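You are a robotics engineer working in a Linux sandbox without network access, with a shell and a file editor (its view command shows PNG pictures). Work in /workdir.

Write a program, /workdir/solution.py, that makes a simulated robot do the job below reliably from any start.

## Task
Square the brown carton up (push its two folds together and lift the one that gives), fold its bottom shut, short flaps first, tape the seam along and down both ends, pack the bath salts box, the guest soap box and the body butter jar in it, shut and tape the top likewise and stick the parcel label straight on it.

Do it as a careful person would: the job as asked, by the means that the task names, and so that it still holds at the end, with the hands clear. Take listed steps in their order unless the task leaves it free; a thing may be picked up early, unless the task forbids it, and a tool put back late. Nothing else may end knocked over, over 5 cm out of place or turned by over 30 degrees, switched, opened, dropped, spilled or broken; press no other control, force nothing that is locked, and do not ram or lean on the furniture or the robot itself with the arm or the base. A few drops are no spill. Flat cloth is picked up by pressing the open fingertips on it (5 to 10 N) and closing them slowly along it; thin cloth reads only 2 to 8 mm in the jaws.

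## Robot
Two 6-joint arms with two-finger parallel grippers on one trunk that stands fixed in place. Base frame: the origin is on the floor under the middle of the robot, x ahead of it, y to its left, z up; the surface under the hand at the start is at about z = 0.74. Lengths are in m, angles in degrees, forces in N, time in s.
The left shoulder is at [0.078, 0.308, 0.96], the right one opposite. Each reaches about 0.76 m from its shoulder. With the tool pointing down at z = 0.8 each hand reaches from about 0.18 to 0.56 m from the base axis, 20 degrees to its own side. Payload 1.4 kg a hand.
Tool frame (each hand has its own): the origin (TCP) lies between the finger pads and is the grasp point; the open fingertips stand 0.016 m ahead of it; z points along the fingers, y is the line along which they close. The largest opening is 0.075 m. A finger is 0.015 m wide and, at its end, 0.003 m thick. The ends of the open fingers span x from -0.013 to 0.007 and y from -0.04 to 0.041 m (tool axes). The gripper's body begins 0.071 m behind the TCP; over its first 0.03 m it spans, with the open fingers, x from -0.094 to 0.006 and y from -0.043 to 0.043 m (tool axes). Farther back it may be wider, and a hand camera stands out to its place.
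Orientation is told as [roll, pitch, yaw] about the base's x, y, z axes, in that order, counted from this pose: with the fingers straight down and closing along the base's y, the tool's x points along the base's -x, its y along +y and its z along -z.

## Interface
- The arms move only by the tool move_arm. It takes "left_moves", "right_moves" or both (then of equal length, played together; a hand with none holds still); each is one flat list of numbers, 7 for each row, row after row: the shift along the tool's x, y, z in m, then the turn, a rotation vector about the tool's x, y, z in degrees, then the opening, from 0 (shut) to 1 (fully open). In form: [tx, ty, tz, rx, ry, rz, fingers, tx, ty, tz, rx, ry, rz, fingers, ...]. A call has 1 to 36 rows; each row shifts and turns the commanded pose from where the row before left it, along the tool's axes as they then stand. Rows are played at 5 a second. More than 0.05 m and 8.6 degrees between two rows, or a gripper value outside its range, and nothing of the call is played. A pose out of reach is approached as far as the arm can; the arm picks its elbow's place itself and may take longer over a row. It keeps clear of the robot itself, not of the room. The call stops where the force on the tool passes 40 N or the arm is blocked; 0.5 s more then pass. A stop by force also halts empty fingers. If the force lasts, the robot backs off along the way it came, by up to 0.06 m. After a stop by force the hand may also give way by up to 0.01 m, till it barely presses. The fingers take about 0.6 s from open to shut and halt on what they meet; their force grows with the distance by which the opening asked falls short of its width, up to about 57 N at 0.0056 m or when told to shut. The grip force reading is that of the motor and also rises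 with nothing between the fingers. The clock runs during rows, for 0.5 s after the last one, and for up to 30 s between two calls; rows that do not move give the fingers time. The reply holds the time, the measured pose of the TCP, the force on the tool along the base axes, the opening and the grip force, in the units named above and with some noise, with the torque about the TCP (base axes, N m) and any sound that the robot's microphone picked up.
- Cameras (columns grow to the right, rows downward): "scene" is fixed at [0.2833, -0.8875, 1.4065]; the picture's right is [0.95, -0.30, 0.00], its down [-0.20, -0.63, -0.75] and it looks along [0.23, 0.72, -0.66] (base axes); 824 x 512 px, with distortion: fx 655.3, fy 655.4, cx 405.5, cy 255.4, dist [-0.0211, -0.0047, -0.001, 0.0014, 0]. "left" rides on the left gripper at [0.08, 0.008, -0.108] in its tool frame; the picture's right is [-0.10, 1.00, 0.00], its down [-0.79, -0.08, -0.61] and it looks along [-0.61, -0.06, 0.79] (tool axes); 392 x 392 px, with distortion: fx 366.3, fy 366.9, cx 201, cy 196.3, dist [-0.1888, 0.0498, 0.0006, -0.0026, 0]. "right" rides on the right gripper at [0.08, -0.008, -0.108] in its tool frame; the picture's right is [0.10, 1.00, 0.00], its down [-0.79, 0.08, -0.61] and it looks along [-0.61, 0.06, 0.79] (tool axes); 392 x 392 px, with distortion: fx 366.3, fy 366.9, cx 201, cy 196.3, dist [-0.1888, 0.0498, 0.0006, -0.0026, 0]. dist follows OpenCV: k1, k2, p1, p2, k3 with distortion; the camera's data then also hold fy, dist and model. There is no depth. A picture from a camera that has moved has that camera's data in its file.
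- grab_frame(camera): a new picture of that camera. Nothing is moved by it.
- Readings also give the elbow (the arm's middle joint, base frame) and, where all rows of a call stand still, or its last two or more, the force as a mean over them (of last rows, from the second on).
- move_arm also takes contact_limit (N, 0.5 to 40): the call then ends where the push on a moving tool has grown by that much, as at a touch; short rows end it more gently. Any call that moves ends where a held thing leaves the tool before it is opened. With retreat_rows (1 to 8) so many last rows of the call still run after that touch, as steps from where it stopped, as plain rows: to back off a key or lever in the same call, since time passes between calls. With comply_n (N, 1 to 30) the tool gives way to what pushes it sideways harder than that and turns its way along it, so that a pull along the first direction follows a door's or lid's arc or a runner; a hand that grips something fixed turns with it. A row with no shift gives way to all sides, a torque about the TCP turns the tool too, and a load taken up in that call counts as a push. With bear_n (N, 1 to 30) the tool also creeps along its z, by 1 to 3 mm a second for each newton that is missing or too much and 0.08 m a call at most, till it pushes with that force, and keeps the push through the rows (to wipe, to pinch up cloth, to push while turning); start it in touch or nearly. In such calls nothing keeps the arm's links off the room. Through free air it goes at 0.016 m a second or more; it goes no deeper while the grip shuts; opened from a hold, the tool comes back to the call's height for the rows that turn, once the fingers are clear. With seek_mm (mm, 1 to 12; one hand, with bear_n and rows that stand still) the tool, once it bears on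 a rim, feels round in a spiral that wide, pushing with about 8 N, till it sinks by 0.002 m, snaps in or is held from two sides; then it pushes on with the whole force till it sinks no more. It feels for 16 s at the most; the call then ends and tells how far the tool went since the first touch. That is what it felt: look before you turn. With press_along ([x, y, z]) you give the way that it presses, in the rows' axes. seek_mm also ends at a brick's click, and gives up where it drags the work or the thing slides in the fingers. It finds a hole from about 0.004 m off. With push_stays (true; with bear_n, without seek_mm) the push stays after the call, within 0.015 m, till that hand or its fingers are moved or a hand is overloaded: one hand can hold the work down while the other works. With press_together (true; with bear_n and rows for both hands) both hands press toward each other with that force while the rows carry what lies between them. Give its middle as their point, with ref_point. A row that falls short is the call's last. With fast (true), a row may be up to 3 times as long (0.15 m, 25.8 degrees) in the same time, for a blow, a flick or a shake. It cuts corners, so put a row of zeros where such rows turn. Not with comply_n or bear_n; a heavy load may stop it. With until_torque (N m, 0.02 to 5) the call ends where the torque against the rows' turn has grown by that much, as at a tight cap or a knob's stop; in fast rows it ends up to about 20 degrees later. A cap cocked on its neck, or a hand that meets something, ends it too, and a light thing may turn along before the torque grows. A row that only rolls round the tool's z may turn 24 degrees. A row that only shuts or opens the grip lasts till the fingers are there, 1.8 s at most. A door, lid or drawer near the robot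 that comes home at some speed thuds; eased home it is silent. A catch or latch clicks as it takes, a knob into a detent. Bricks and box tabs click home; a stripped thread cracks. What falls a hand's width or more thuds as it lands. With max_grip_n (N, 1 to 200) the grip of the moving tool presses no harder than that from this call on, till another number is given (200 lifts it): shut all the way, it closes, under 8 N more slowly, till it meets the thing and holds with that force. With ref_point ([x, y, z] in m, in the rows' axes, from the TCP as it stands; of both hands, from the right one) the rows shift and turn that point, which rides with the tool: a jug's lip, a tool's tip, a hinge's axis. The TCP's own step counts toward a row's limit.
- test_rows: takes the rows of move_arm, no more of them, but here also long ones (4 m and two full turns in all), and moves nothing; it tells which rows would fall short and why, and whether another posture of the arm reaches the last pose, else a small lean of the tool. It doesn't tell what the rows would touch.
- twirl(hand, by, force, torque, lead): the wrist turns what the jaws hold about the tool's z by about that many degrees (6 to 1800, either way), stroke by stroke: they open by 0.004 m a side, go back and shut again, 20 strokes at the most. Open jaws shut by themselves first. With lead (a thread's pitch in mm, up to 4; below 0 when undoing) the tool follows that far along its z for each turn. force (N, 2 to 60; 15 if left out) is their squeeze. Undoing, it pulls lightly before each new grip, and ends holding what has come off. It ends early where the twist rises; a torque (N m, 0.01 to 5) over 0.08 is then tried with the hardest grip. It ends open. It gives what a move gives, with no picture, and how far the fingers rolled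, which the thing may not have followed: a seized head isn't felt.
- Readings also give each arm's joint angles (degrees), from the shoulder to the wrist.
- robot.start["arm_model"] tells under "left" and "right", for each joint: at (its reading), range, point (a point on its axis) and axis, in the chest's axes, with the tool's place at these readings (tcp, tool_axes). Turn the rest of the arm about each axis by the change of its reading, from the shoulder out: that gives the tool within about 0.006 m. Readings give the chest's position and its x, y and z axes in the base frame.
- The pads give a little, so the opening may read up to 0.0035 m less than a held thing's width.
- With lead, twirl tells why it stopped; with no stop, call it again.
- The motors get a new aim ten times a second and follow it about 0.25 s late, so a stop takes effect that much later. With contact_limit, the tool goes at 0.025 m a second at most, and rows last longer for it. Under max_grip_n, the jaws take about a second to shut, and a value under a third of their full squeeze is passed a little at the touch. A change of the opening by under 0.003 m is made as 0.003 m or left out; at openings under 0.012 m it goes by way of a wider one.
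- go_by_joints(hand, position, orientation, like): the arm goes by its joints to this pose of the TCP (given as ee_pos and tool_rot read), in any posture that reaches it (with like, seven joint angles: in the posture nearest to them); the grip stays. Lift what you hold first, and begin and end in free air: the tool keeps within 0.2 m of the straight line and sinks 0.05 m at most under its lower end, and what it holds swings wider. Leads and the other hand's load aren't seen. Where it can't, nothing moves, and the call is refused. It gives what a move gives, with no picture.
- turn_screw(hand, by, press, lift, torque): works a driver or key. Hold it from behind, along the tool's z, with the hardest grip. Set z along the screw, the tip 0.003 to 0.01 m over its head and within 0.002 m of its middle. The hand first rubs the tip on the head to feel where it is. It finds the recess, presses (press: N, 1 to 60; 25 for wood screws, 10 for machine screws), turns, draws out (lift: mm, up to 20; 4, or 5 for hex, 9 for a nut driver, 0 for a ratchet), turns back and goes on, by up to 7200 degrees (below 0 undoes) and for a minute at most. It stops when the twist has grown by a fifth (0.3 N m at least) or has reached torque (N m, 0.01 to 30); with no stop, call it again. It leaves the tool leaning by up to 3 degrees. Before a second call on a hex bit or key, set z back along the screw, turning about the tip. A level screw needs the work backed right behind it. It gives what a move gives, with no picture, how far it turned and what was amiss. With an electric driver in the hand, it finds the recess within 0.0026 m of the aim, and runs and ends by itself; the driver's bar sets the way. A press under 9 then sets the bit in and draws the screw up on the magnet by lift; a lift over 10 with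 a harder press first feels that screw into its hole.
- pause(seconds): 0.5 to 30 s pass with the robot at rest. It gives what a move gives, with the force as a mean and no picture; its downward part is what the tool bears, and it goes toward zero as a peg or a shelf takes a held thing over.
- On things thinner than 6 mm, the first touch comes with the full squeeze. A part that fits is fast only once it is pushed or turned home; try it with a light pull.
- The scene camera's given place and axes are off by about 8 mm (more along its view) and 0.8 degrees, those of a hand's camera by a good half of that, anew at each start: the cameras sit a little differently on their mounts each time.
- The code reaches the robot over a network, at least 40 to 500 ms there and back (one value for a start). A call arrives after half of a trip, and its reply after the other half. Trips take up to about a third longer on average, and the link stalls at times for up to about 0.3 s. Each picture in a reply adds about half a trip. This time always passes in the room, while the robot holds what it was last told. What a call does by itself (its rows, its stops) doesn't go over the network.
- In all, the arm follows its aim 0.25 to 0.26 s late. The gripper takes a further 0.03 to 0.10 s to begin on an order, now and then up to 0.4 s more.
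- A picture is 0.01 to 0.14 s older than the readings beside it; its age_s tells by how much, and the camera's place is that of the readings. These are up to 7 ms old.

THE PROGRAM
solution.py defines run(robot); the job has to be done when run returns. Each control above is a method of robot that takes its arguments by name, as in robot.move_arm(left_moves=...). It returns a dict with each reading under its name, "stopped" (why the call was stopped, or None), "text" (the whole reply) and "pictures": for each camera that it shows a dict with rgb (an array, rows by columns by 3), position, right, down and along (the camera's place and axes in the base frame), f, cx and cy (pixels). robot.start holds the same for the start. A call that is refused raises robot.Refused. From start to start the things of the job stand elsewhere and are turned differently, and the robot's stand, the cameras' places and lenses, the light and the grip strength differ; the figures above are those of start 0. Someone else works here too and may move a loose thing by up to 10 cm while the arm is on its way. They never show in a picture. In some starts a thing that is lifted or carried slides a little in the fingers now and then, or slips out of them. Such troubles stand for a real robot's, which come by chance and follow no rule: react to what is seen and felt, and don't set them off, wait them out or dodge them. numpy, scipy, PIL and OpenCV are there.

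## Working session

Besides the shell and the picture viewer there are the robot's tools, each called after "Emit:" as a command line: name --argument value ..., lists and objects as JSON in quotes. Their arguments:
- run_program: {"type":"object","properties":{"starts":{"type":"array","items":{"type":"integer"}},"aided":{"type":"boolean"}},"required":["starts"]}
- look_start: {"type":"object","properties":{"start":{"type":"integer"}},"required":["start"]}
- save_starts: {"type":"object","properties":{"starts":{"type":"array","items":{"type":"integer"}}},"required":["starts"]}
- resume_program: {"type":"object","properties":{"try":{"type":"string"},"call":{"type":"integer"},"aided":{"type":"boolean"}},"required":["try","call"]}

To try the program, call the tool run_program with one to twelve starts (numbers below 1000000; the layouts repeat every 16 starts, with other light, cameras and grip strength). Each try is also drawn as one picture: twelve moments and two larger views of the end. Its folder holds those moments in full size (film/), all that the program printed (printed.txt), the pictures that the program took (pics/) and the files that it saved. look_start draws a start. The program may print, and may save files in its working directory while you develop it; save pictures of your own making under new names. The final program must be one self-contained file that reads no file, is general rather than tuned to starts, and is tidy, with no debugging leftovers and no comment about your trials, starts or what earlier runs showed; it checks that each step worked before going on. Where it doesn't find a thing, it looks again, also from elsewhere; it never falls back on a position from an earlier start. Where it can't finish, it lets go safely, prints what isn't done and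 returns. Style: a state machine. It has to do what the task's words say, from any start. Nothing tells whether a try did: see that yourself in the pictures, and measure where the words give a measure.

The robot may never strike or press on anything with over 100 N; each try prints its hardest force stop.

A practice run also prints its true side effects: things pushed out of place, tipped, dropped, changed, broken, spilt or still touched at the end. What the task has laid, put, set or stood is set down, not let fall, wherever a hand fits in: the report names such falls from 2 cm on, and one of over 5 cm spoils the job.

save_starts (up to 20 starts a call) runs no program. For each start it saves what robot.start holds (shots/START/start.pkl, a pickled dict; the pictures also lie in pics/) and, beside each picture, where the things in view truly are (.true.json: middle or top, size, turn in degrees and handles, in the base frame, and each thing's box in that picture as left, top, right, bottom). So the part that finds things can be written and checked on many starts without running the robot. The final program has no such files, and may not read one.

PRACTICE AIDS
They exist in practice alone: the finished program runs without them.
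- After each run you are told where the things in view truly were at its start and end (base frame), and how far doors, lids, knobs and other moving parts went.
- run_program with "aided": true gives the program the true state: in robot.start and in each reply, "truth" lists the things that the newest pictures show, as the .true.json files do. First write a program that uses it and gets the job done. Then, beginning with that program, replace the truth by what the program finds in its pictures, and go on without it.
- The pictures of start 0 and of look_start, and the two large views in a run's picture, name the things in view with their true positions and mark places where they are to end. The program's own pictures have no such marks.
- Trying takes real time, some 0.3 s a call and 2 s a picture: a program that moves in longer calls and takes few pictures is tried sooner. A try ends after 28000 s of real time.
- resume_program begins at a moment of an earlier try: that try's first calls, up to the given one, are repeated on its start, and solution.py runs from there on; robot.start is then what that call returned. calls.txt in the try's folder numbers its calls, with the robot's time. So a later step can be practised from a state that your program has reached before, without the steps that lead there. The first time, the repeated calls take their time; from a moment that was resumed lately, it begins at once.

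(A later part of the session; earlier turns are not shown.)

```bash
cd /workdir && cat p/d_vision.py p/f_eyes.py
```

```text
# ---------------------------------------------------------------- fitting shapes to pictures

COLOURS = {  # hue and its spread, range of saturation, range of value
    'white': (0, 180, 0, 0.17, 0.62, 1),
    'paper': (0, 180, 0, 0.24, 0.45, 1),
    'dark': (0, 180, 0, 1, 0, 0.42),
    'teal': (180, 17, 0.28, 1, 0.2, 1),
    'purple': (274, 24, 0.2, 1, 0.2, 1),
    'pink': (340, 35, 0.14, 1, 0.12, 1),
    'green': (121, 41, 0.09, 0.45, 0.15, 0.85),
    'blue': (218, 20, 0.25, 1, 0.2, 1),
}


class Shape:
    """Edges (pairs of ends), boxes that hide what lies behind them, and (colour, points) on the faces."""

    def __init__(self, edges=(), solids=(), spots=()):
        self.edges, self.solids, self.spots = np.reshape(edges, (-1, 2, 3)), list(solids), list(spots)

    def __add__(self, other):
        return Shape(np.concatenate([self.edges, other.edges]), self.solids + other.solids, self.spots + other.spots)

    def moved(self, p, R):
        return Shape(self.edges @ R.T + p, [Box(p + R @ b.centre, R @ b.axes, b.half) for b in self.solids],
                     [(colour, points @ R.T + p) for colour, points in self.spots])

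    def placed(self, x, y, yaw):
        return self.moved(np.array([x, y, 0]), rot(yaw * UP))

    def samples(self, spacing):
        """For points along the edges: which edge, and how far along it."""
        lengths = np.linalg.norm(self.edges[:, 1] - self.edges[:, 0], axis=1)
        counts = np.ceil(lengths / spacing).astype(int)
        which = np.repeat(np.arange(len(counts)), counts)
        return which, (np.arange(len(which)) - np.repeat(np.cumsum(counts) - counts, counts) + 0.5) / counts[which]

    def points(self, which, shares):
        return self.edges[which, 0] + shares[:, None] * (self.edges[which, 1] - self.edges[which, 0])

    def hides(self, eye, points):
        hidden = np.zeros(len(points), bool)
        for box in self.solids:
            start, rays = (eye - box.centre) @ box.axes, (points - eye) @ box.axes + 1e-9
            crossings = (np.array([-1, 1])[:, None, None] * np.maximum(box.half - 0.0008, 2e-4) - start) / rays
            enters, leaves = crossings.min(0).max(1), crossings.max(0).min(1)
            hidden |= (enters < leaves) & (enters < 0.998) & (leaves > 0)
        return hidden


class View:
    def __init__(self, picture, eye, axes):
        self.picture, self.eye, self.axes = picture, eye, axes
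        self.rgb = cv2.GaussianBlur(np.asarray(picture['rgb'], np.float32), (0, 0), 0.7)
        self.tone = np.sqrt(self.rgb + 10)
        self.free = np.zeros(self.rgb.shape[:2], np.uint8)
        self.free[3:-3, 3:-3] = 1
        self.maps = {}

    def project(self, points, pose=None):
        eye, axes = pose or (self.eye, self.axes)
        local, lens = (points - eye) @ axes, self.picture
        x, y = (local[..., i] / np.maximum(local[..., 2], 1e-3) for i in (0, 1))
        k1, k2, p1, p2 = lens['dist'][:4]
        r2 = np.minimum(x * x + y * y, 1.2)
        k = 1 + k1 * r2 + k2 * r2 * r2
        return np.stack([lens['cx'] + lens['f'] * (x * k + 2 * p1 * x * y + p2 * (r2 + 2 * x * x)),
                         lens['cy'] + lens['fy'] * (y * k + 2 * p2 * x * y + p1 * (r2 + 2 * y * y))], -1)

    def cover(self, points, radius):
        """Leave out the part of the picture that this convex piece of the robot takes up."""
        points = np.concatenate([points + share * (points[:, None] - points) for share in (0, 0.25, 0.5)]).reshape(-1, 3)
        local = (points - self.eye) @ self.axes
        ahead = (local[:, 2] > 0.025) & (np.abs(local[:, :2]).max(1) < 1.3 * local[:, 2])
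        if ahead.any():
            ring = np.array([heading(a) for a in range(0, 360, 45)]) @ self.axes.T
            pixels = self.project((points[ahead, None] + radius * ring).reshape(-1, 3))
            cv2.fillConvexPoly(self.free, cv2.convexHull(pixels.astype(np.int32)), 0)

    def lookup(self, image, pixels):
        columns, rows = (np.clip(pixels[..., i] + 0.5, 0, image.shape[1 - i] - 1).astype(int) for i in (0, 1))
        return image[rows, columns]

    def evidence(self, kind, blur):
        """A colour's map, or for 'edge' one whose complex values hold twice the gradient's angle."""
        if (kind, blur) not in self.maps:
            if kind == 'edge':
                gx, gy = (cv2.Sobel(self.tone, cv2.CV_32F, *order) / 8 for order in ((1, 0), (0, 1)))
                image = np.dstack([(gx * gx - gy * gy).sum(2), 2 * (gx * gy).sum(2)])
                image /= np.linalg.norm(image, axis=2, keepdims=True) + 0.1
                image *= self.free[..., None]
                image = cv2.GaussianBlur(image, (0, 0), blur) - cv2.GaussianBlur(image, (0, 0), 4 * blur)
                image = (image[..., 0] + 1j * image[..., 1]) * math.hypot(1, blur / 1.2)
            else:
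                hue, spread, palest, fullest, darkest, lightest = COLOURS[kind]
                h, s, v = cv2.split(cv2.cvtColor(np.minimum(self.rgb / 255, 1), cv2.COLOR_RGB2HSV))
                image = (np.abs(wrap(h - hue)) <= spread) & (palest <= s) & (s <= fullest) & (darkest <= v) & (v <= lightest)
                image = cv2.GaussianBlur(image.astype(np.float32), (0, 0), blur) - 0.35
            self.maps[kind, blur] = image * self.free
        return self.maps[kind, blur]

    def seen_edges(self, shape, spacing):
        which, shares = shape.samples(spacing)
        keep = ~shape.hides(self.eye, shape.points(which, shares))
        which, shares = which[keep], shares[keep]
        points = shape.points(which, shares)
        along = self.project(shape.points(which, shares + 0.01)) - self.project(points)
        return which, shares, points, along / (np.linalg.norm(along, axis=1, keepdims=True) + 1e-9)

    def score(self, shape, shifts, step):
        """How well the shape fits the picture when moved by each of the shifts."""
        _, _, points, along = self.seen_edges(shape, max(2 * step, 0.008))
        blur = max(1, round(0.5 * step * self.picture['f'] / norm(shape.edges.mean((0, 1)) - self.eye)))
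        found = self.lookup(self.evidence('edge', blur), self.project(points + shifts[:, None]))
        total = -(found @ (along[:, 0] - 1j * along[:, 1]) ** 2).real * max(2 * step, 0.008) / 0.01
        for colour, spots in shape.spots:
            spots = spots[~shape.hides(self.eye, spots)]
            found = self.lookup(self.evidence(colour, blur), self.project(spots + shifts[:, None]))
            total += found.sum(1) * (0.6 if colour in ('white', 'dark') else 2)
        return total

    def colours(self, shape):
        """For each of the shape's spots that shows: whether it has its colour."""
        found = [self.lookup(self.evidence(colour, 1), self.project(spots[~shape.hides(self.eye, spots)]))
                 for colour, spots in shape.spots]
        return [value > 0 for values in found for value in values if value]

    def profiles(self, pixels, along, offsets):
        """The tone across an edge at each of its pixels, as a mean over a short stretch of it."""
        lines = pixels[:, None] + offsets[:, None] * (along[:, ::-1] * [1, -1])[:, None]
        return np.mean([cv2.remap(self.tone, (lines + k * along[:, None]).astype(np.float32), None, cv2.INTER_LINEAR)
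                        for k in (-4, -2, 0, 2, 4)], 0)

    def support(self, shape):
        """What speaks for the shape's edges, less what speaks against them."""
        _, _, pixels, along = self.free_edges(shape, 0.008)
        if not len(pixels):
            return 0.0
        profile = self.profiles(pixels, along, np.arange(-2, 3.0))
        return (np.minimum(np.linalg.norm(profile[:, 2:] - profile[:, :-2], axis=-1).max(1), 2) / 2 - 0.4).sum()

    def free_edges(self, shape, spacing):
        which, shares, points, along = self.seen_edges(shape, spacing)
        pixels = self.project(points)
        keep = self.lookup(self.free, pixels) > 0
        return which[keep], shares[keep], pixels[keep], along[keep]

    def match(self, shape, reach):
        """The picture's edge next to each visible point of the shape's edges, sought `reach` pixels across it."""
        which, shares, pixels, along = self.free_edges(shape, 0.005)
        across, offsets = along[:, ::-1] * [1, -1], np.arange(-reach - 1.25, reach + 1.3, 0.25)
        if not len(pixels):
            return which, shares, pixels, across, np.zeros(0, bool)
        profile = self.profiles(pixels, along, offsets)
        slope, offsets = np.linalg.norm(profile[:, 8:] - profile[:, :-8], axis=-1), offsets[5:-5]
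        peaks = slope[:, 1:-1] * (slope[:, 1:-1] >= np.maximum(slope[:, 2:], slope[:, :-2]))
        best = (np.sqrt(peaks) * np.exp(-0.5 * (offsets / reach) ** 2)).argmax(1)
        return which, shares, pixels + offsets[best, None] * across, across, peaks[np.arange(len(best)), best] > 0.45


def grid(reach, step, depth=0):
    steps = np.arange(-round(reach / step), round(reach / step) + 1) * step
    return np.array([(x, y, z) for x in steps for y in steps for z in (steps if depth else [0])])


def near(likely, errors):
    return lambda x: (x - likely) / errors


def adjust(model, x, prior, matches, tolerances):
    """Change x so that the edges of model(x) = (shape, views' poses) fall on their matches and prior(x) stays small."""
    def misses(x):
        shape, poses = model(x)
        return np.concatenate([((view.project(shape.points(which, shares), pose) - pixels) * across)[strong].sum(1)
                               for (view, (which, shares, pixels, across, strong)), pose in zip(matches, poses)]
                              + [prior(x)])

    trust = np.concatenate([np.full(m[4].sum(), 30 / max(m[4].sum(), 60)) for _, m in matches])
    miss, change = misses(x), np.zeros(len(x))
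    slopes = np.column_stack([(misses(x + step) - miss) / 1e-5 for step in 1e-5 * np.eye(len(x))])
    for tolerance in tolerances:
        weights = np.ones(len(miss))
        weights[:len(trust)] = trust / (1 + ((miss + slopes @ change)[:len(trust)] / tolerance) ** 2)
        change = -np.linalg.solve(slopes.T * weights @ slopes, slopes.T * weights @ miss)
    return x + change


def refine(model, x, prior, views, reaches=(5, 3, 2, 2)):
    """Match and adjust in turn. Gives x and the share of the edges that fit."""
    for reach in (*reaches, 0):
        shape, poses = model(x)
        for view, pose in zip(views, poses):
            view.eye, view.axes = pose
        matches = [(view, view.match(shape, reach or 1.5)) for view in views]
        if reach:
            x = adjust(model, x, prior, matches, [reach, reach / 2, reach / 3, reach / 3])
    strong = np.concatenate([match[4] for _, match in matches])
    return x, strong.sum() / max(len(strong), 0.3 * len(shape.samples(0.005)[0]))


def search(make, views, centre, reach, others, step):
    """Places (x, y and one of `others`) of the shape make(place) round the centre, with their scores, best first."""
    shifts, found = grid(reach, step), []
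    for other in others:
        shape = make(np.array([*centre[:2], *other], float))
        scores = sum(view.score(shape, shifts, step) for view in views)
        for _ in range(3):
            best = scores.argmax()
            found.append((scores[best], np.array([*(centre[:2] + shifts[best, :2]), *other], float)))
            scores[np.linalg.norm(shifts - shifts[best], axis=1) < 3.5 * step] = -np.inf
    return sorted(found, key=lambda pair: -pair[0])


def locate(make, views, centre, reach, others, errors, step=0.008, extra=Shape()):
    """The best place of a shape, and the share of its edges and of its colours that the pictures show there."""
    poses, results = [(view.eye, view.axes) for view in views], []
    for _, place in search(lambda x: make(x) + extra, views, centre, reach, others, step)[:4]:
        place, share = refine(lambda x: (make(x) + extra, poses), place, near(place, errors), views)
        results.append((sum(view.score(make(place) + extra, np.zeros((1, 3)), 0.003)[0] for view in views), place, share))
    _, place, share = max(results, key=lambda result: result[0])
    colours = [right for view in views for right in view.colours(make(place))]
    return place, share, np.mean(colours) if colours else float(not make(place).spots)


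# ---------------------------------------------------------------- looking

USUAL_POSTURES = np.array([(20.0, 20, 85, 70, 90, 0), (45.0, 45, 70, 45, 90, 0), (-10.0, 30, 90, 55, 90, 0)])


def picture_pose(picture):
    left, _, right = np.linalg.svd(np.column_stack([picture[key] for key in ('right', 'down', 'along')]))
    return np.array(picture['position'], float), left @ right


class Eyes:
    def __init__(self, hands):
        self.hands, self.random = hands, np.random.default_rng(0)
        self.scene = self.given = picture_pose(hands.robot.start['pictures']['scene'])
        self.mounts, self.errors = {}, np.zeros(2 * ARM_ERRORS + 6)
        for arm in (hands.left, hands.right):
            (eye, axes), (p, R) = picture_pose(hands.robot.start['pictures'][arm.name]), arm.reading
            self.mounts[arm] = (R.T @ (eye - p), R.T @ axes)

    def camera(self, arm, p, R):
        return p + R @ self.mounts[arm][0], R @ self.mounts[arm][1]

    def view(self, arm=None):
        """A new picture from this arm's camera, or from the scene camera."""
        name = arm.name if arm else 'scene'
        picture = self.hands.robot.grab_frame(camera=name)['pictures'][name]
        view = View(picture, *(self.camera(arm, arm.p, arm.R) if arm else self.scene))
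        view.arm, view.joints = arm, arm and arm.joints
        for each in (self.hands.left, self.hands.right):
            parts = arm_parts(each.side, each.p, each.R, each.width / 0.075)
            for points, radius in parts[:3] if each is arm else parts:
                view.cover(points, radius + (0 if each is arm else 0.008))
        return view

    def viewpoints(self, arm, target, boxes, distances=(0.33, 0.5), lowest=45):
        """Rows of joint angles at which the arm is clear and its camera has the target above the fingertips."""
        count = 6000
        turns = self.random.uniform((0, 0, 0), (360, 90 - lowest, 360), (count, 3))
        axes = Rotation.from_euler('ZYZ', turns, degrees=True).as_matrix() @ DOWN
        eyes = target - axes @ unit([0, -0.1, 1]) * self.random.uniform(*distances, (count, 1))
        R = axes @ self.mounts[arm][1].T
        joints = inverse(arm.side, eyes - R @ self.mounts[arm][0], R)
        joints = joints[slack(joints).min(1) > 9][:400]
        return joints[clearance(arm.side, joints, arm.shape(1.0), boxes, self.hands.other(arm).balls()).min(1) > 0.035]

    def go_to(self, arm, joints, boxes):
        places, axes, _ = forward(arm.side, joints)
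        self.hands.travel(arm, [(places[0], axes[0], 1.0)], boxes)
        arm.idle = True

    def look(self, target, boxes, arms, spread=(0.1, 0.12, 0.05), **options):
        """Pictures from the scene camera and from these hands, which go where they hide little of the target."""
        points, eyes = target + grid(1, 1, depth=True) * spread, [self.scene[0]]
        for arm in arms:
            rows = self.viewpoints(arm, target, boxes, **options)
            if not len(rows):
                continue
            cost = np.linalg.norm((rows - arm.joints) * JOINT_WEIGHTS, axis=1) + 4 * np.maximum(rows[:, 0] - 25, 0)
            cost += 400 * sum(shadow(arm.side, rows, eye, points) for eye in eyes)
            other = self.hands.other(arm)
            if len(eyes) > 1 or len(arms) == 1:
                cost += [400 * shadow(other.side, other.joints, self.camera(arm, p, R)[0], points)[0]
                         for p, R in zip(*forward(arm.side, rows)[:2])]
            self.go_to(arm, rows[cost.argmin()], boxes)
            eyes.append(self.camera(arm, arm.p, arm.R)[0])
        self.hands.wait(0.5)
        return [self.view(arm) for arm in (None, *arms)]

    def views_round(self, arm, targets, boxes, **options):
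        """One picture of each target, from postures that differ as much as they can."""
        chosen, views = [], []
        for target in targets:
            rows = self.viewpoints(arm, target, boxes, **options)
            if len(rows):
                gaps = [np.linalg.norm((rows - other) * JOINT_WEIGHTS, axis=1) for other in chosen or [arm.joints]]
                chosen.append(rows[np.min(gaps, 0).argmax() if chosen else gaps[0].argmin()])
        while chosen:
            joints = chosen.pop(np.linalg.norm((chosen - arm.joints) * JOINT_WEIGHTS, axis=1).argmin())
            self.go_to(arm, joints, boxes)
            self.hands.wait(0.5)
            views.append(self.view(arm))
        return views

    def fit_mount(self, arm, views):
        """Place the camera on its hand by the fingers, which alone stay sharp in the mean of its pictures."""
        mean = View(dict(views[0].picture, rgb=np.mean([view.picture['rgb'] for view in views], 0)), *self.mounts[arm])
        shifts = grid(0.016, 0.002, depth=True)
        eye = mean.eye - shifts[mean.score(fingers_shape(), shifts, 0.002).argmax()]
        eye, share = refine(lambda x: (fingers_shape(), [(x, mean.axes)]), eye, near(eye, 0.005), [mean])
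        if share > 0.7:
            self.mounts[arm] = (eye, mean.axes)

    def calibrate(self, views, places, rough=False):
        """Fit the arms' errors, the scene camera and the things' places together, so that all pictures agree."""
        arms, names, given = (self.hands.left, self.hands.right), list(places), self.given

        def split(x):
            errors, scene, things = np.split(x, [2 * ARM_ERRORS, 2 * ARM_ERRORS + 6])
            return (dict(zip(arms, errors.reshape(2, -1))), (given[0] + 0.008 * scene[:3], given[1] @ rot(0.7 * scene[3:])),
                    dict(zip(names, things.reshape(-1, 3))))

        def model(x):
            errors, scene, things = split(x)
            return together(things), [self.camera(view.arm, *calibrated(view.arm.side, view.joints, errors[view.arm]))
                                      if view.arm else scene for view in views]

        def prior(x):
            """All errors are small, and those at the fingertips are some millimetres."""
            tips = [calibrated(arm.side, joints, errors)[0] - forward(arm.side, joints)[0][0]
                    for arm, errors in split(x)[0].items() for joints in USUAL_POSTURES]
            return np.concatenate([x[:len(self.errors)], np.ravel(tips) / 0.008, stay(x[len(self.errors):])])

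        x = np.concatenate([self.errors, *places.values()])
        stay = near(x[len(self.errors):], np.tile([0.03, 0.03, 8], len(names)))
        for view, pose in zip(views, model(x)[1]):
            view.eye, view.axes = pose
        if rough:
            matches = [(view, view.match(together({name: line_up(name, places[name], view) for name in names}), 6))
                       for view in views]
            for _ in range(2):
                x = adjust(model, x, prior, matches, [30, 15, 8, 4, 3, 3])
        x, share = refine(model, x, prior, views, (6, 4, 3) if rough else (5, 3, 2, 2))
        errors, self.scene, things = split(x)
        self.errors = x[:len(self.errors)]
        for arm in arms:
            arm.correct(errors[arm])
        places.update(things)
        return share


def together(places):
    return sum((SHAPES[name].placed(*place) for name, place in places.items()), Shape())


def line_up(name, place, view):
    """Where a thing shows in a picture whose camera is not calibrated yet; out of the way if it hardly shows."""
    shape = SHAPES[name].placed(*place)
    if view.lookup(view.free, view.project(shape.edges[:, 0])).mean() < 0.3:
        return place + [0, 5, 0]
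    return search(lambda x: SHAPES[name].placed(*x), [view], place, 0.066, place[2] + np.arange(-9, 10, 3)[:, None], 0.006)[0][1]


def showing(views, place, least=0.5):
    """The views that show the table round this place, the clearest first."""
    points = np.array([*place[:2], TABLE + 0.02]) + grid(0.1, 0.05)
    shares = {view: view.lookup(view.free, view.project(points)).mean() for view in views}
    return sorted((view for view in views if shares[view] > least), key=lambda view: -shares[view])


def find(name, views, centre, reach, step=0.008):
    yaws = {'jar': [0], 'label': range(-50, 51, 10), 'leaflet': range(-30, 31, 5), 'gun': range(-90, 91, 8),
            'flat': range(-135, -44, 3)}.get(name, range(0, 180, 10))
    return locate(lambda x: SHAPES[name].placed(*x), views, centre, reach, [[yaw] for yaw in yaws], (0.01, 0.01, 10), step)


def find_carton(views, likely, reach, turns, skews=None):
    """The carton that fits the pictures best among those that stand or lie like the likely one, and how well it does."""
    def carton(x):
        return Carton(*x[:4], x[4:], likely.lower, likely.lying)

    def support(x, flap=None):
        shape = carton(x).shape(flap)
        return sum(view.support(shape) for view in views)

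    def polish(x):
        return refine(lambda x: (carton(x).shape(), poses), x, near(x, [0.01, 0.01, 5, 5, 5, 5, 5, 5]), views)

    poses = [(view.eye, view.axes) for view in views]
    others = [(likely.yaw + turn, skew, *likely.flaps) for turn in turns for skew in skews or [likely.skew]]
    found = search(lambda x: carton(x).shape(), views, likely.place, reach, others, 0.008)
    x = max((polish(x)[0] for _, x in found[:5]), key=support)
    for flap in () if likely.lying else (0, 2, 1, 3):
        tries = [np.where(np.arange(8) == 4 + flap, angle, x) for angle in range(-12, 93, 4)]
        x = max(tries, key=lambda x: support(x, flap) - 0.2 * abs(x[4 + flap] - likely.flaps[flap]))
    x, share = polish(x)
    return carton(x), support(x), share
```

```bash
cd /workdir && cat p/g_survey.py p/h_square.py p/i_flaps.py
```

```text
# ---------------------------------------------------------------- the table and what stands on it

ITEMS = ('salts', 'soap', 'jar')
UNSEEN = [Box([0.55, 0, 0.76], 0, [0.35, 0.9, 0.08]), Box([0.85, -0.3, 0.85], 0, [0.24, 0.6, 0.17])]


def on_table(place, height=0.0):
    return np.array([place[0], place[1], TABLE + height])


def plain(share, colours):
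    """Whether a fit is good enough to be trusted."""
    return share + 0.5 * min(colours, 0.6) > 0.85


class Bench:
    """Where things stand: (x, y, yaw) by name, and the carton."""

    def __init__(self, hands, eyes):
        self.hands, self.eyes = hands, eyes
        self.places, self.homes, self.carton, self.grip = {}, {}, None, None

    def boxes(self, *without):
        """What the arms have to keep clear of."""
        boxes = [Box(self.eyes.scene[0], 0, [0.06] * 3)]
        if not self.homes:
            return boxes + UNSEEN
        boxes += together({name: place for name, place in self.places.items() if name not in without}).solids
        boxes.append(Box(on_table(self.homes['leaflet']) + [0.3, -0.5, 0], 0, [0.27, 0.3, 0.13]))
        return boxes + ([] if 'carton' in without else [self.carton.bulk()])

    def work_place(self, room, nearest=0.45):
        """Where the carton's middle is `room` from the tray, as near to the arms as the table and the leaflet allow."""
        tray, leaflet = self.homes['tray'], self.homes['leaflet']
        y = SHAPES['tray'].placed(*tray).edges[..., 1].min() - room
        foot = leaflet[0] - (y - leaflet[1]) * math.tan(math.radians(leaflet[2]))
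        return np.array([min(max(nearest, tray[0] - 0.025), foot - 0.18), y])

    def seek(self, name, arm, centre, reach, views, step=0.012):
        """Find a thing in one of the pictures, or else in new ones from elsewhere."""
        for fresh in range(4):
            for view in views:
                place, *quality = find(name, [view], centre, reach, step)
                if plain(*quality):
                    return place
            target = on_table(centre) + fresh * 0.04 * heading(120 * fresh)
            views = self.eyes.views_round(arm, [target] * (1 + bool(fresh)), self.boxes(), distances=(0.42, 0.55), lowest=55)
        raise Trouble('the ' + name + ' was not found')

    def survey(self):
        """Find all things, and calibrate the arms and the cameras on them."""
        eyes, left, right, places = self.eyes, self.hands.left, self.hands.right, {}
        views = eyes.look(np.array([0.45, -0.12, TABLE]), self.boxes(), (right, left), spread=(0.12, 0.25, 0))
        places['flat'] = self.seek('flat', right, np.array([0.45, -0.15]), 0.3, views[:1])
        across = heading(places['flat'][2])
        middle = on_table(places['flat']) + 0.085 * across
        places['tray'] = self.seek('tray', left, middle - 0.35 * across, 0.2, views[:1])
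        targets = [on_table(places['tray'], 0.03) + [0.05, 0, 0], middle]
        views += eyes.views_round(right, [targets[0]] * 4 + [targets[1]] * 6, self.boxes())
        places['gun'] = self.seek('gun', right, middle + 0.31 * across - [0.05, 0, 0], 0.22, [])
        hub = on_table(places['gun'], 0.03) + 0.09 * heading(places['gun'][2])
        views += eyes.views_round(right, [hub] * 3, self.boxes(), distances=(0.3, 0.42), lowest=55)
        views += eyes.views_round(left, [targets[0]] * 6 + [targets[1]] * 4, self.boxes())
        for arm in (left, right):
            eyes.fit_mount(arm, [view for view in views if view.arm is arm])
        eyes.calibrate(views, places, rough=True)
        aside = {'tray': places.pop('tray')}
        for name, centre, reach in (*((item, aside['tray'], 0.14) for item in ITEMS),
                                    ('label', aside['tray'] + [0.17, 0, 0], 0.18)):
            places[name], *quality = find(name, showing(views, centre)[:6], centre, reach)
            if not plain(*quality):
                places[name] = self.seek(name, left, centre, reach + 0.08, [], 0.008)
        if eyes.calibrate(views, places) < 0.6:
            raise Trouble('the pictures do not agree with each other')
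        aside['tray'] = find('tray', showing(views, aside['tray'])[:6], aside['tray'], 0.02)[0]
        behind = middle + [0.27, 0, 0]
        aside['leaflet'] = find('leaflet', views[:1] + showing(views[1:], behind, 0.3)[:5], behind, 0.2, 0.012)[0]
        self.carton = Carton(*places.pop('flat'), skew=FLAT_SKEW, lying=True)
        self.places = {**places, **aside}
        self.homes = dict(self.places)


# ---------------------------------------------------------------- squaring the carton and standing it up

FLAT_SIDE = np.array([0.006, 0.0, 0.016])


def pad(opening, finger):
    """The end of one finger's pad, in tool axes."""
    return np.array([0.0, finger * 0.0375 * opening, 0.016])


def square_up(bench):
    """Push the two folds together and lift the right one; then bend the tube past square, as it springs back.

    The flat carton opens only if the left fingertip's corner pushes near the table and the right finger overhangs.
    Past square that finger lies on the fold like a lid, so that the tube needs the left hand no longer.
    """
    hands, carton, boxes = bench.hands, bench.carton, bench.boxes('carton')
    left, right, u, away = hands.left, hands.right, carton.u, -carton.axes[:, 2]
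    fold = carton.place - (LONG / 2 + 0.008) * u - 0.02 * away

    def stop(shift, force=0.0, weight=0.0, height=-0.002, lean=0.55):
        wish = aim(lean * u + 0.4 * away - UP, x=0.15 * u - away)
        pose, = left.fit([fold + (shift - 0.004) * u + height * UP], wish, boxes=boxes)
        return left.pressing(pose, force * u - weight * UP)

    def push(angle, shift, force=0.0, height=0.0):
        overhang = np.interp(angle, (0, 30, 60, 90, 105, 120), (7, 19, 25, 45, 58, 66))
        face, depth = cosd(overhang) * u + sind(overhang) * UP, np.interp(angle, (0, 20, 45), (0.005, 0.011, 0.02))
        point = fold + (shift + LONG + SHORT * cosd(angle)) * u + (CARD + SHORT * sind(angle) + height) * UP + (0.004 + 0.3 * depth) * face
        wish = aim(sind(overhang - 8.5) * u + 0.3 * away - cosd(overhang - 8.5) * UP, x=-away)
        pose, = right.fit([point], wish, TIP - [0, 0, depth], boxes=boxes)
        return right.pressing(pose, -force * (cosd(overhang - 7) * u + sind(overhang - 7) * UP))

    def check(angle):
        diagonal = norm([LONG + SHORT * cosd(angle), SHORT * sind(angle)])
        log('gap', norm(left.tip() - right.tip()) - diagonal)
        if abs(norm(left.tip() - right.tip()) - diagonal - 0.004) > 0.016:
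            raise Trouble('the carton does not open between the hands')

    hands.travel(left, [stop(0, height=height) for height in (0.1, 0.014)], bench.boxes())
    hands.travel(right, [push(1, 0.02, height=height) for height in (0.1, 0.015)], bench.boxes())
    hands.settle(left, right)
    hands.move(stop(0, 0, 7), push(1, 0.02), step=0.006)
    hands.move([stop(0, 0, 5), stop(0, 4, 4)], [push(1, 0, 6), push(8, 0, 11)], step=0.006)
    check(0)
    steps = ((14, 14), (16, 22), (20, 28), (20, 28), (30, 22))
    hands.move([stop(0, force - 6, 4) for _, force in steps] + [stop(0, 6)],
               [push(angle, 0, force) for angle, force in steps] + [push(45, 0, 9)], step=0.008)
    check(42)
    steps = ((60, 0, 0, 0.55), (78, 0, 0.01, 0.55), (85, 0.05, 0.016, 0.85), (100, 0.05, 0.016, 0.9), (112, 0.05, 0.016, 0.9))
    hands.move([stop(shift, 3, 0, height, lean) for _, shift, height, lean in steps],
               [push(angle, shift, 3) for angle, shift, *_ in steps], step=0.008)
    hands.move(left.backed(0.01 * UP - 0.02 * u, 0.1 * (UP - u), 0.2 * (UP - u) - 0.05 * away, boxes=boxes))
    hands.move(right=[push(angle, 0.05, 2) for angle in (120, 130, 141)], step=0.008)
    hands.wait(2)
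    hands.move(right=[push(angle, 0.05) for angle in (130, 115, 100)] + [push(95, 0.06, height=0.06)], step=0.012)


def stand_up(bench):
    """Pinch the middle of the upper flap at the near end, and tip the lying tube onto its far end.

    So near its base the hand cannot be level. It wedges the flap with a soft grip that shuts as the tube tilts.
    """
    hands, right, lying = bench.hands, bench.hands.right, bench.carton
    standing = Carton(*bench.work_place(0.155, nearest=0.38), -90, lying.skew, lower=lying.lower)
    boxes, tilts, leans, bite = bench.boxes('carton'), np.arange(0, 91, 7.5), np.arange(0, 101, 2.5), 0.036
    shares = np.minimum(1, tilts / 60)
    middles = lying.middle + shares[:, None] * (standing.middle - lying.middle)
    middles[:, 2] = [TABLE + (lying.middle[2] - TABLE) * cosd(a) + (standing.middle[2] - TABLE) * sind(a) for a in tilts]
    middles[:, 2] += np.interp(tilts, (30, 60, 80, 90), (0, 0.005, 0.008, 0.002))
    turns = np.array([[rot(share * wrap(-90 - lying.yaw) * UP) @ lying.axes @ rot([-a, 0, 0]) for a in leans] for share in shares])
    spot = (lying.on_flap(2, 0, FLAP - bite) - lying.middle) @ lying.axes
    wedges, leads = np.radians(np.maximum(leans - tilts[:, None], 0) * (tilts[:, None] < 55)), np.clip((tilts - 30) / 6, 0, 5)
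    widths = bite * np.sin(wedges) + CARD * np.cos(wedges)

    def plan(along, slant, side):
        """How awkward this pinch is, and the hand's pose at each tilt of the tube."""
        axes = turns @ aim([-sind(slant), 0, -cosd(slant)], x=[side, 0, 0])
        places = middles + turns[np.arange(len(tilts)), np.searchsorted(leans, tilts)] @ (spot + [along, 0, 0])
        places = places[:, None] - axes @ TIP + side * widths[..., None] / 2 * axes[..., 1]
        fine = right.can(places, axes, 0.5, boxes)
        for back in (0, 0.045):
            fine[0] &= right.can(places[0] - back * axes[0, :, :, 2], axes[0], 0.7, boxes + lying.panels())
        ahead = leans - (tilts + leads)[:, None]
        misfits = np.maximum(ahead, -2.5 * ahead) + 1000 * ~fine
        poses = [(places[i, best], axes[i, best], widths[i, best] / 0.075) for i, best in enumerate(misfits.argmin(1))]
        jump = np.abs(np.diff([inverse(RIGHT, p, R) for p, R, _ in poses], axis=0)).max()
        return misfits.min(1).max() + misfits.min(1).mean() + 300 * abs(along) + max(jump - 25, 0), poses, leans[misfits.argmin(1)], (along, slant, side)

    cost, poses, gives, g = min((plan(along, slant, side) for along in (-0.02, 0, 0.02) for slant in range(-30, 31, 6)
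                                 for side in (1, -1)), key=lambda entry: entry[0])
    log('grasp', np.round(g, 3), I(gives), round(cost))
    if cost > 1000:
        raise Trouble('the lying carton is out of reach')
    p, R, opening = poses[0]
    opening, poses = min(opening + 0.3, 1), [(p, R, 0.0) for p, R, _ in poses]
    hands.travel(right, [(p - 0.045 * R[:, 2], R, opening)], boxes + lying.panels())
    hands.settle(right)
    hands.move(right=(p, R, opening), step=0.015)
    hands.move(right=poses[0], max_grip_n=8)
    for pose in poses[1:6]:
        with contextlib.suppress(Slipped):
            hands.move(right=pose, step=0.012, max_grip_n=8 if right.width > 0.012 else 200)
    if not 0.001 < right.width < 0.012:
        raise Trouble('the flap is not between the fingers')
    hands.move(right=poses[6:-2], step=0.015, max_grip_n=200)
    hands.move(right=[(None, None, 0.2)] + [(p, R, 0.4) for p, R, _ in poses[-2:]], step=0.006)
    hands.move(right=right.backed(0.065 * UP, opening=0.55))
    bench.carton = standing


def carry(bench, axle, way, force):
    """Hold the end walls between two fingertips, which make an axle through this point, and take it along the way.

    The way has the axle's place, the carton's yaw and a time to stay there.
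    """
    hands, carton, boxes = bench.hands, bench.carton, bench.boxes('carton')
    arms = (hands.left, hands.right)

    def hold(arm, point, yaw, force=0.0, gap=0.0, lift=0.0):
        inward, swept = arm.side * heading(yaw), Box(point, yaw, [LONG / 2 + CARD, 0.15, 0.15])
        wish = rot(-10 * heading(yaw)) @ aim(inward - UP, x=0.15 * inward - heading(yaw + 90))
        pose, = arm.fit([point - (LONG / 2 + CARD + 0.002 + gap) * inward + lift * UP], wish, FLAT_SIDE, boxes=boxes + [swept])
        return arm.pressing(pose, force * inward, FLAT_SIDE)

    def both(*steps, **options):
        hands.move(*([hold(arm, *step) for step in steps] for arm in arms), **options)

    start, end = (axle, carton.yaw), way[-1][:2]
    for arm in arms:
        hands.travel(arm, [hold(arm, *start, 0, *off) for off in ((0.035, 0.1), (0.025, 0.02), (0.015, 0))], bench.boxes())
    hands.settle(*arms)
    both(start, (*start, force), step=0.008)
    gap = norm(hands.left.tip(FLAT_SIDE) - hands.right.tip(FLAT_SIDE)) - LONG - 2 * CARD
    log('gap', gap)
    for point, yaw, seconds in way:
        both((point, yaw, force), step=0.01)
        if seconds:
            hands.wait(seconds)
    both(end, (*end, 0, 0.015), step=0.01)
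    both((*end, 0, 0.04, 0.05), (*end, 0, 0.05, 0.11))


def shift(bench, place, yaw=-90):
    """Slide the standing carton."""
    carton = bench.carton
    axle = carton.middle + 0.015 * UP
    carry(bench, axle, [(axle + share * (on_table(place) - carton.place), carton.yaw + share * wrap(yaw - carton.yaw), 0)
                        for share in (0.33, 0.67, 1)], 4)
    bench.carton = Carton(*place, yaw, carton.skew, carton.flaps, carton.lower)


def turn_over(bench, place):
    """Bring the taped end down. Lifted off its centre of mass, the carton rolls away from the robot by its own weight."""
    carton = bench.carton
    back, low, top, landing = (0.036, 0.0, 0.147, 0.087) if carton.lying else (0.016, 0.035, 0.168, 0.086)
    axle = carton.middle - back * heading(carton.yaw + 90) - low * UP
    end = on_table(place) + [0 if carton.lying else back, 0, 0]
    hanging = end + [-0.06, 0, top]
    carry(bench, axle, [((axle + hanging) / 2, carton.yaw, 0), (hanging, -90, 5), (end + [-0.04, 0, 0.125], -90, 0),
                        (end + [-0.015, 0, 0.105], -90, 0), (end + landing * UP, -90, 0)], 9)
    bench.carton = Carton(*place, -90, lower=90)
# ---------------------------------------------------------------- folding the four flaps

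def long_flaps(carton):
    """Room that the hands leave to the long flaps while these stand."""
    return [Box(carton.rim + side * 0.1 * carton.slant, carton.axes, [0.12, 0.017, 0.088]) for side in (-1, 1)]


def crease_short_flaps(bench):
    """Both hands push the short flaps in past level, which also squares the tube; they stay partly folded."""
    hands, carton = bench.hands, bench.carton
    u, v, boxes, opening = carton.u, carton.v, bench.boxes('carton') + long_flaps(carton), 0.6

    def path(arm, angles, lift=0.0):
        s = -arm.side
        return arm.fit([carton.rim + s * (0.122 - 0.062 * sind(a)) * u - 0.003 * v + (0.062 * cosd(a) + lift) * UP for a in angles],
                       aim(0.35 * v - 0.45 * s * u - UP, -u), pad(opening, -s), opening, boxes, gap=0.008)

    for arm, flap in ((hands.left, 3), (hands.right, 1)):
        start = [carton.flaps[flap] - 20]
        hands.travel(arm, path(arm, start, 0.05) + path(arm, start), bench.boxes())
    hands.settle(hands.left, hands.right)
    angles = [angle for angle in (0, 15, 30, 45, 60, 75, 90, 100, 110) if angle > min(carton.flaps[[1, 3]]) - 20]
    hands.move(path(hands.left, angles), path(hands.right, angles), step=0.01)
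    hands.wait(2)
    hands.move(*(path(arm, (90, 70, 50)) + path(arm, [30], 0.04) for arm in (hands.left, hands.right)))


def fold_far_flap(bench):
    """With both short flaps held down, on which it would jam, the right hand bends the far flap over them; the left goes on."""
    hands, carton = bench.hands, bench.carton
    left, right, u, v = hands.left, hands.right, carton.u, carton.v
    hinge, boxes = carton.rim + SHORT / 2 * carton.slant + 0.068 * u, bench.boxes('carton')

    def straddle(lean, before, back=0.0):
        R = aim(sind(lean) * v - cosd(lean) * UP, x=u)
        return hinge - before * v - 0.004 * UP - R @ (pad(1, 1) + [0, 0, back]), R, 1.0

    def pinch(lean, opening, back=0.008):
        R = aim(sind(lean) * v - cosd(lean) * UP, x=u)
        return hinge + 0.002 * (UP + v) - back * R[:, 2], R, opening

    lean = next((lean for lean in range(20, 40) if right.can(*straddle(lean, 0.01, 0.1), boxes)), 40)
    log('lean', lean)
    press = left.fit([carton.rim - along * u - 0.015 * v + height * UP for along, height in ((0.1, 0.1), (0.075, 0.05), (0.065, -0.004))],
                     aim(u + 0.2 * v - UP, v), boxes=boxes + long_flaps(carton), other=right.balls(straddle(lean, 0.02)))
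    hands.travel(left, press[:1], bench.boxes())
    hands.move(press[1:], step=0.02)
    hands.settle(left)
    hands.travel(right, [straddle(lean, 0, 0.1)], boxes + carton.panels())
    hands.settle(right)
    hands.move(right=[straddle(lean, 0.01, 0.05), straddle(lean, 0.02)], step=0.015)
    hands.move(right=[straddle(lean + 3, 0.02), pinch(lean, 0.7, 0.004), pinch(lean, 0.4, 0.006), pinch(lean, 0), pinch(lean, 0)])
    hands.move(right=[pinch(35, 0), pinch(50, 0)], turn=4)
    hands.move(left.backed(0.05 * UP - 0.02 * u, 0.12 * UP - 0.08 * u))
    bench.carton = Carton(*(carton.place + right.p - right.goal[0])[:2], carton.yaw, carton.skew, (0, 88, 50, 88), carton.lower)
    turn_flat(bench, 2, release=[pinch(50, 0.6)] * 2 + [pinch(48, 0.6, 0.06), pinch(42, 0.6, 0.12)])


def turn_flat(bench, flap, release=None):
    """The left hand pinches a long flap at its left edge, turns it almost flat about its crease and lets it spring back."""
    hands, left, carton, boxes = bench.hands, bench.hands.left, bench.carton, bench.boxes('carton')
    (middle, axes, _, depth), start = carton.wall(flap), carton.flaps[flap]

    def pinch(angle, slant, opening=0.0, back=0.0, press=0.0):
        outward = (axes @ rot([angle, 0, 0]))[:, 2]
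        R = aim(cosd(slant) * carton.u - sind(slant) * outward, x=-outward)
        point = middle + depth / 2 * UP + 0.058 * outward - (LONG / 2 - 0.027) * carton.u
        return left.pressing((point - R @ (TIP + [0, 0, back]), R, opening), -press * UP)

    def lack(slant):
        poses = [pinch(angle, slant) for angle in np.linspace(start, 85, 7)] + [pinch(start, slant, back=0.05)]
        return sum(left.lacks(p, R, left.shape(0.5), boxes).sum() for p, R, _ in poses) + 0.1 * abs(slant - 15)

    slant, opening = min(range(0, 36, 5), key=lack), 0.5 if release else 0.8
    log('slant', slant)
    hands.travel(left, [pinch(start, slant, opening, 0.05)], boxes + carton.panels())
    hands.settle(left)
    hands.move(pinch(start, slant, opening), step=0.015)
    hands.move(pinch(start, slant), max_grip_n=200)
    if not 0.001 < left.width < 0.008:
        raise Trouble('the long flap is not between the fingers')
    hands.move(pinch(start, slant, press=5))
    if release:
        hands.move(right=release)
    for angle in np.linspace(start, 86, 2 + int(86 - start) // 12)[1:]:
        hands.move(pinch(angle, slant, press=5), turn=5)
    hands.wait(2)
    hands.move([pinch(angle, slant, press=(angle - 46) / 6) for angle in (70, 58, 46)])
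    hands.move([pinch(46, slant, 0.4)] * 2 + [pinch(46, slant, 0.4, 0.05)], step=0.015)
    carton.flaps[flap] = 46


def hold_shut(bench):
    """The left hand's open fingers press both creased long flaps flat, and stay on them."""
    hands, left, carton, boxes = bench.hands, bench.hands.left, bench.carton, bench.boxes('carton')

    def fork(height, force=0.0):
        pose, = left.fit([carton.rim - 0.08 * carton.u + height * UP], aim(carton.u - UP, carton.v), TIP, 1.0, boxes)
        return left.pressing(pose, -force * UP)

    hands.travel(left, [fork(0.11), fork(0.075)], boxes + carton.panels())
    hands.settle(left)
    hands.move([fork(0.04), fork(0.005, 10), fork(0.002, 16)], step=0.008)
    log('fork', left.tip()[2] - carton.rim[2])
```

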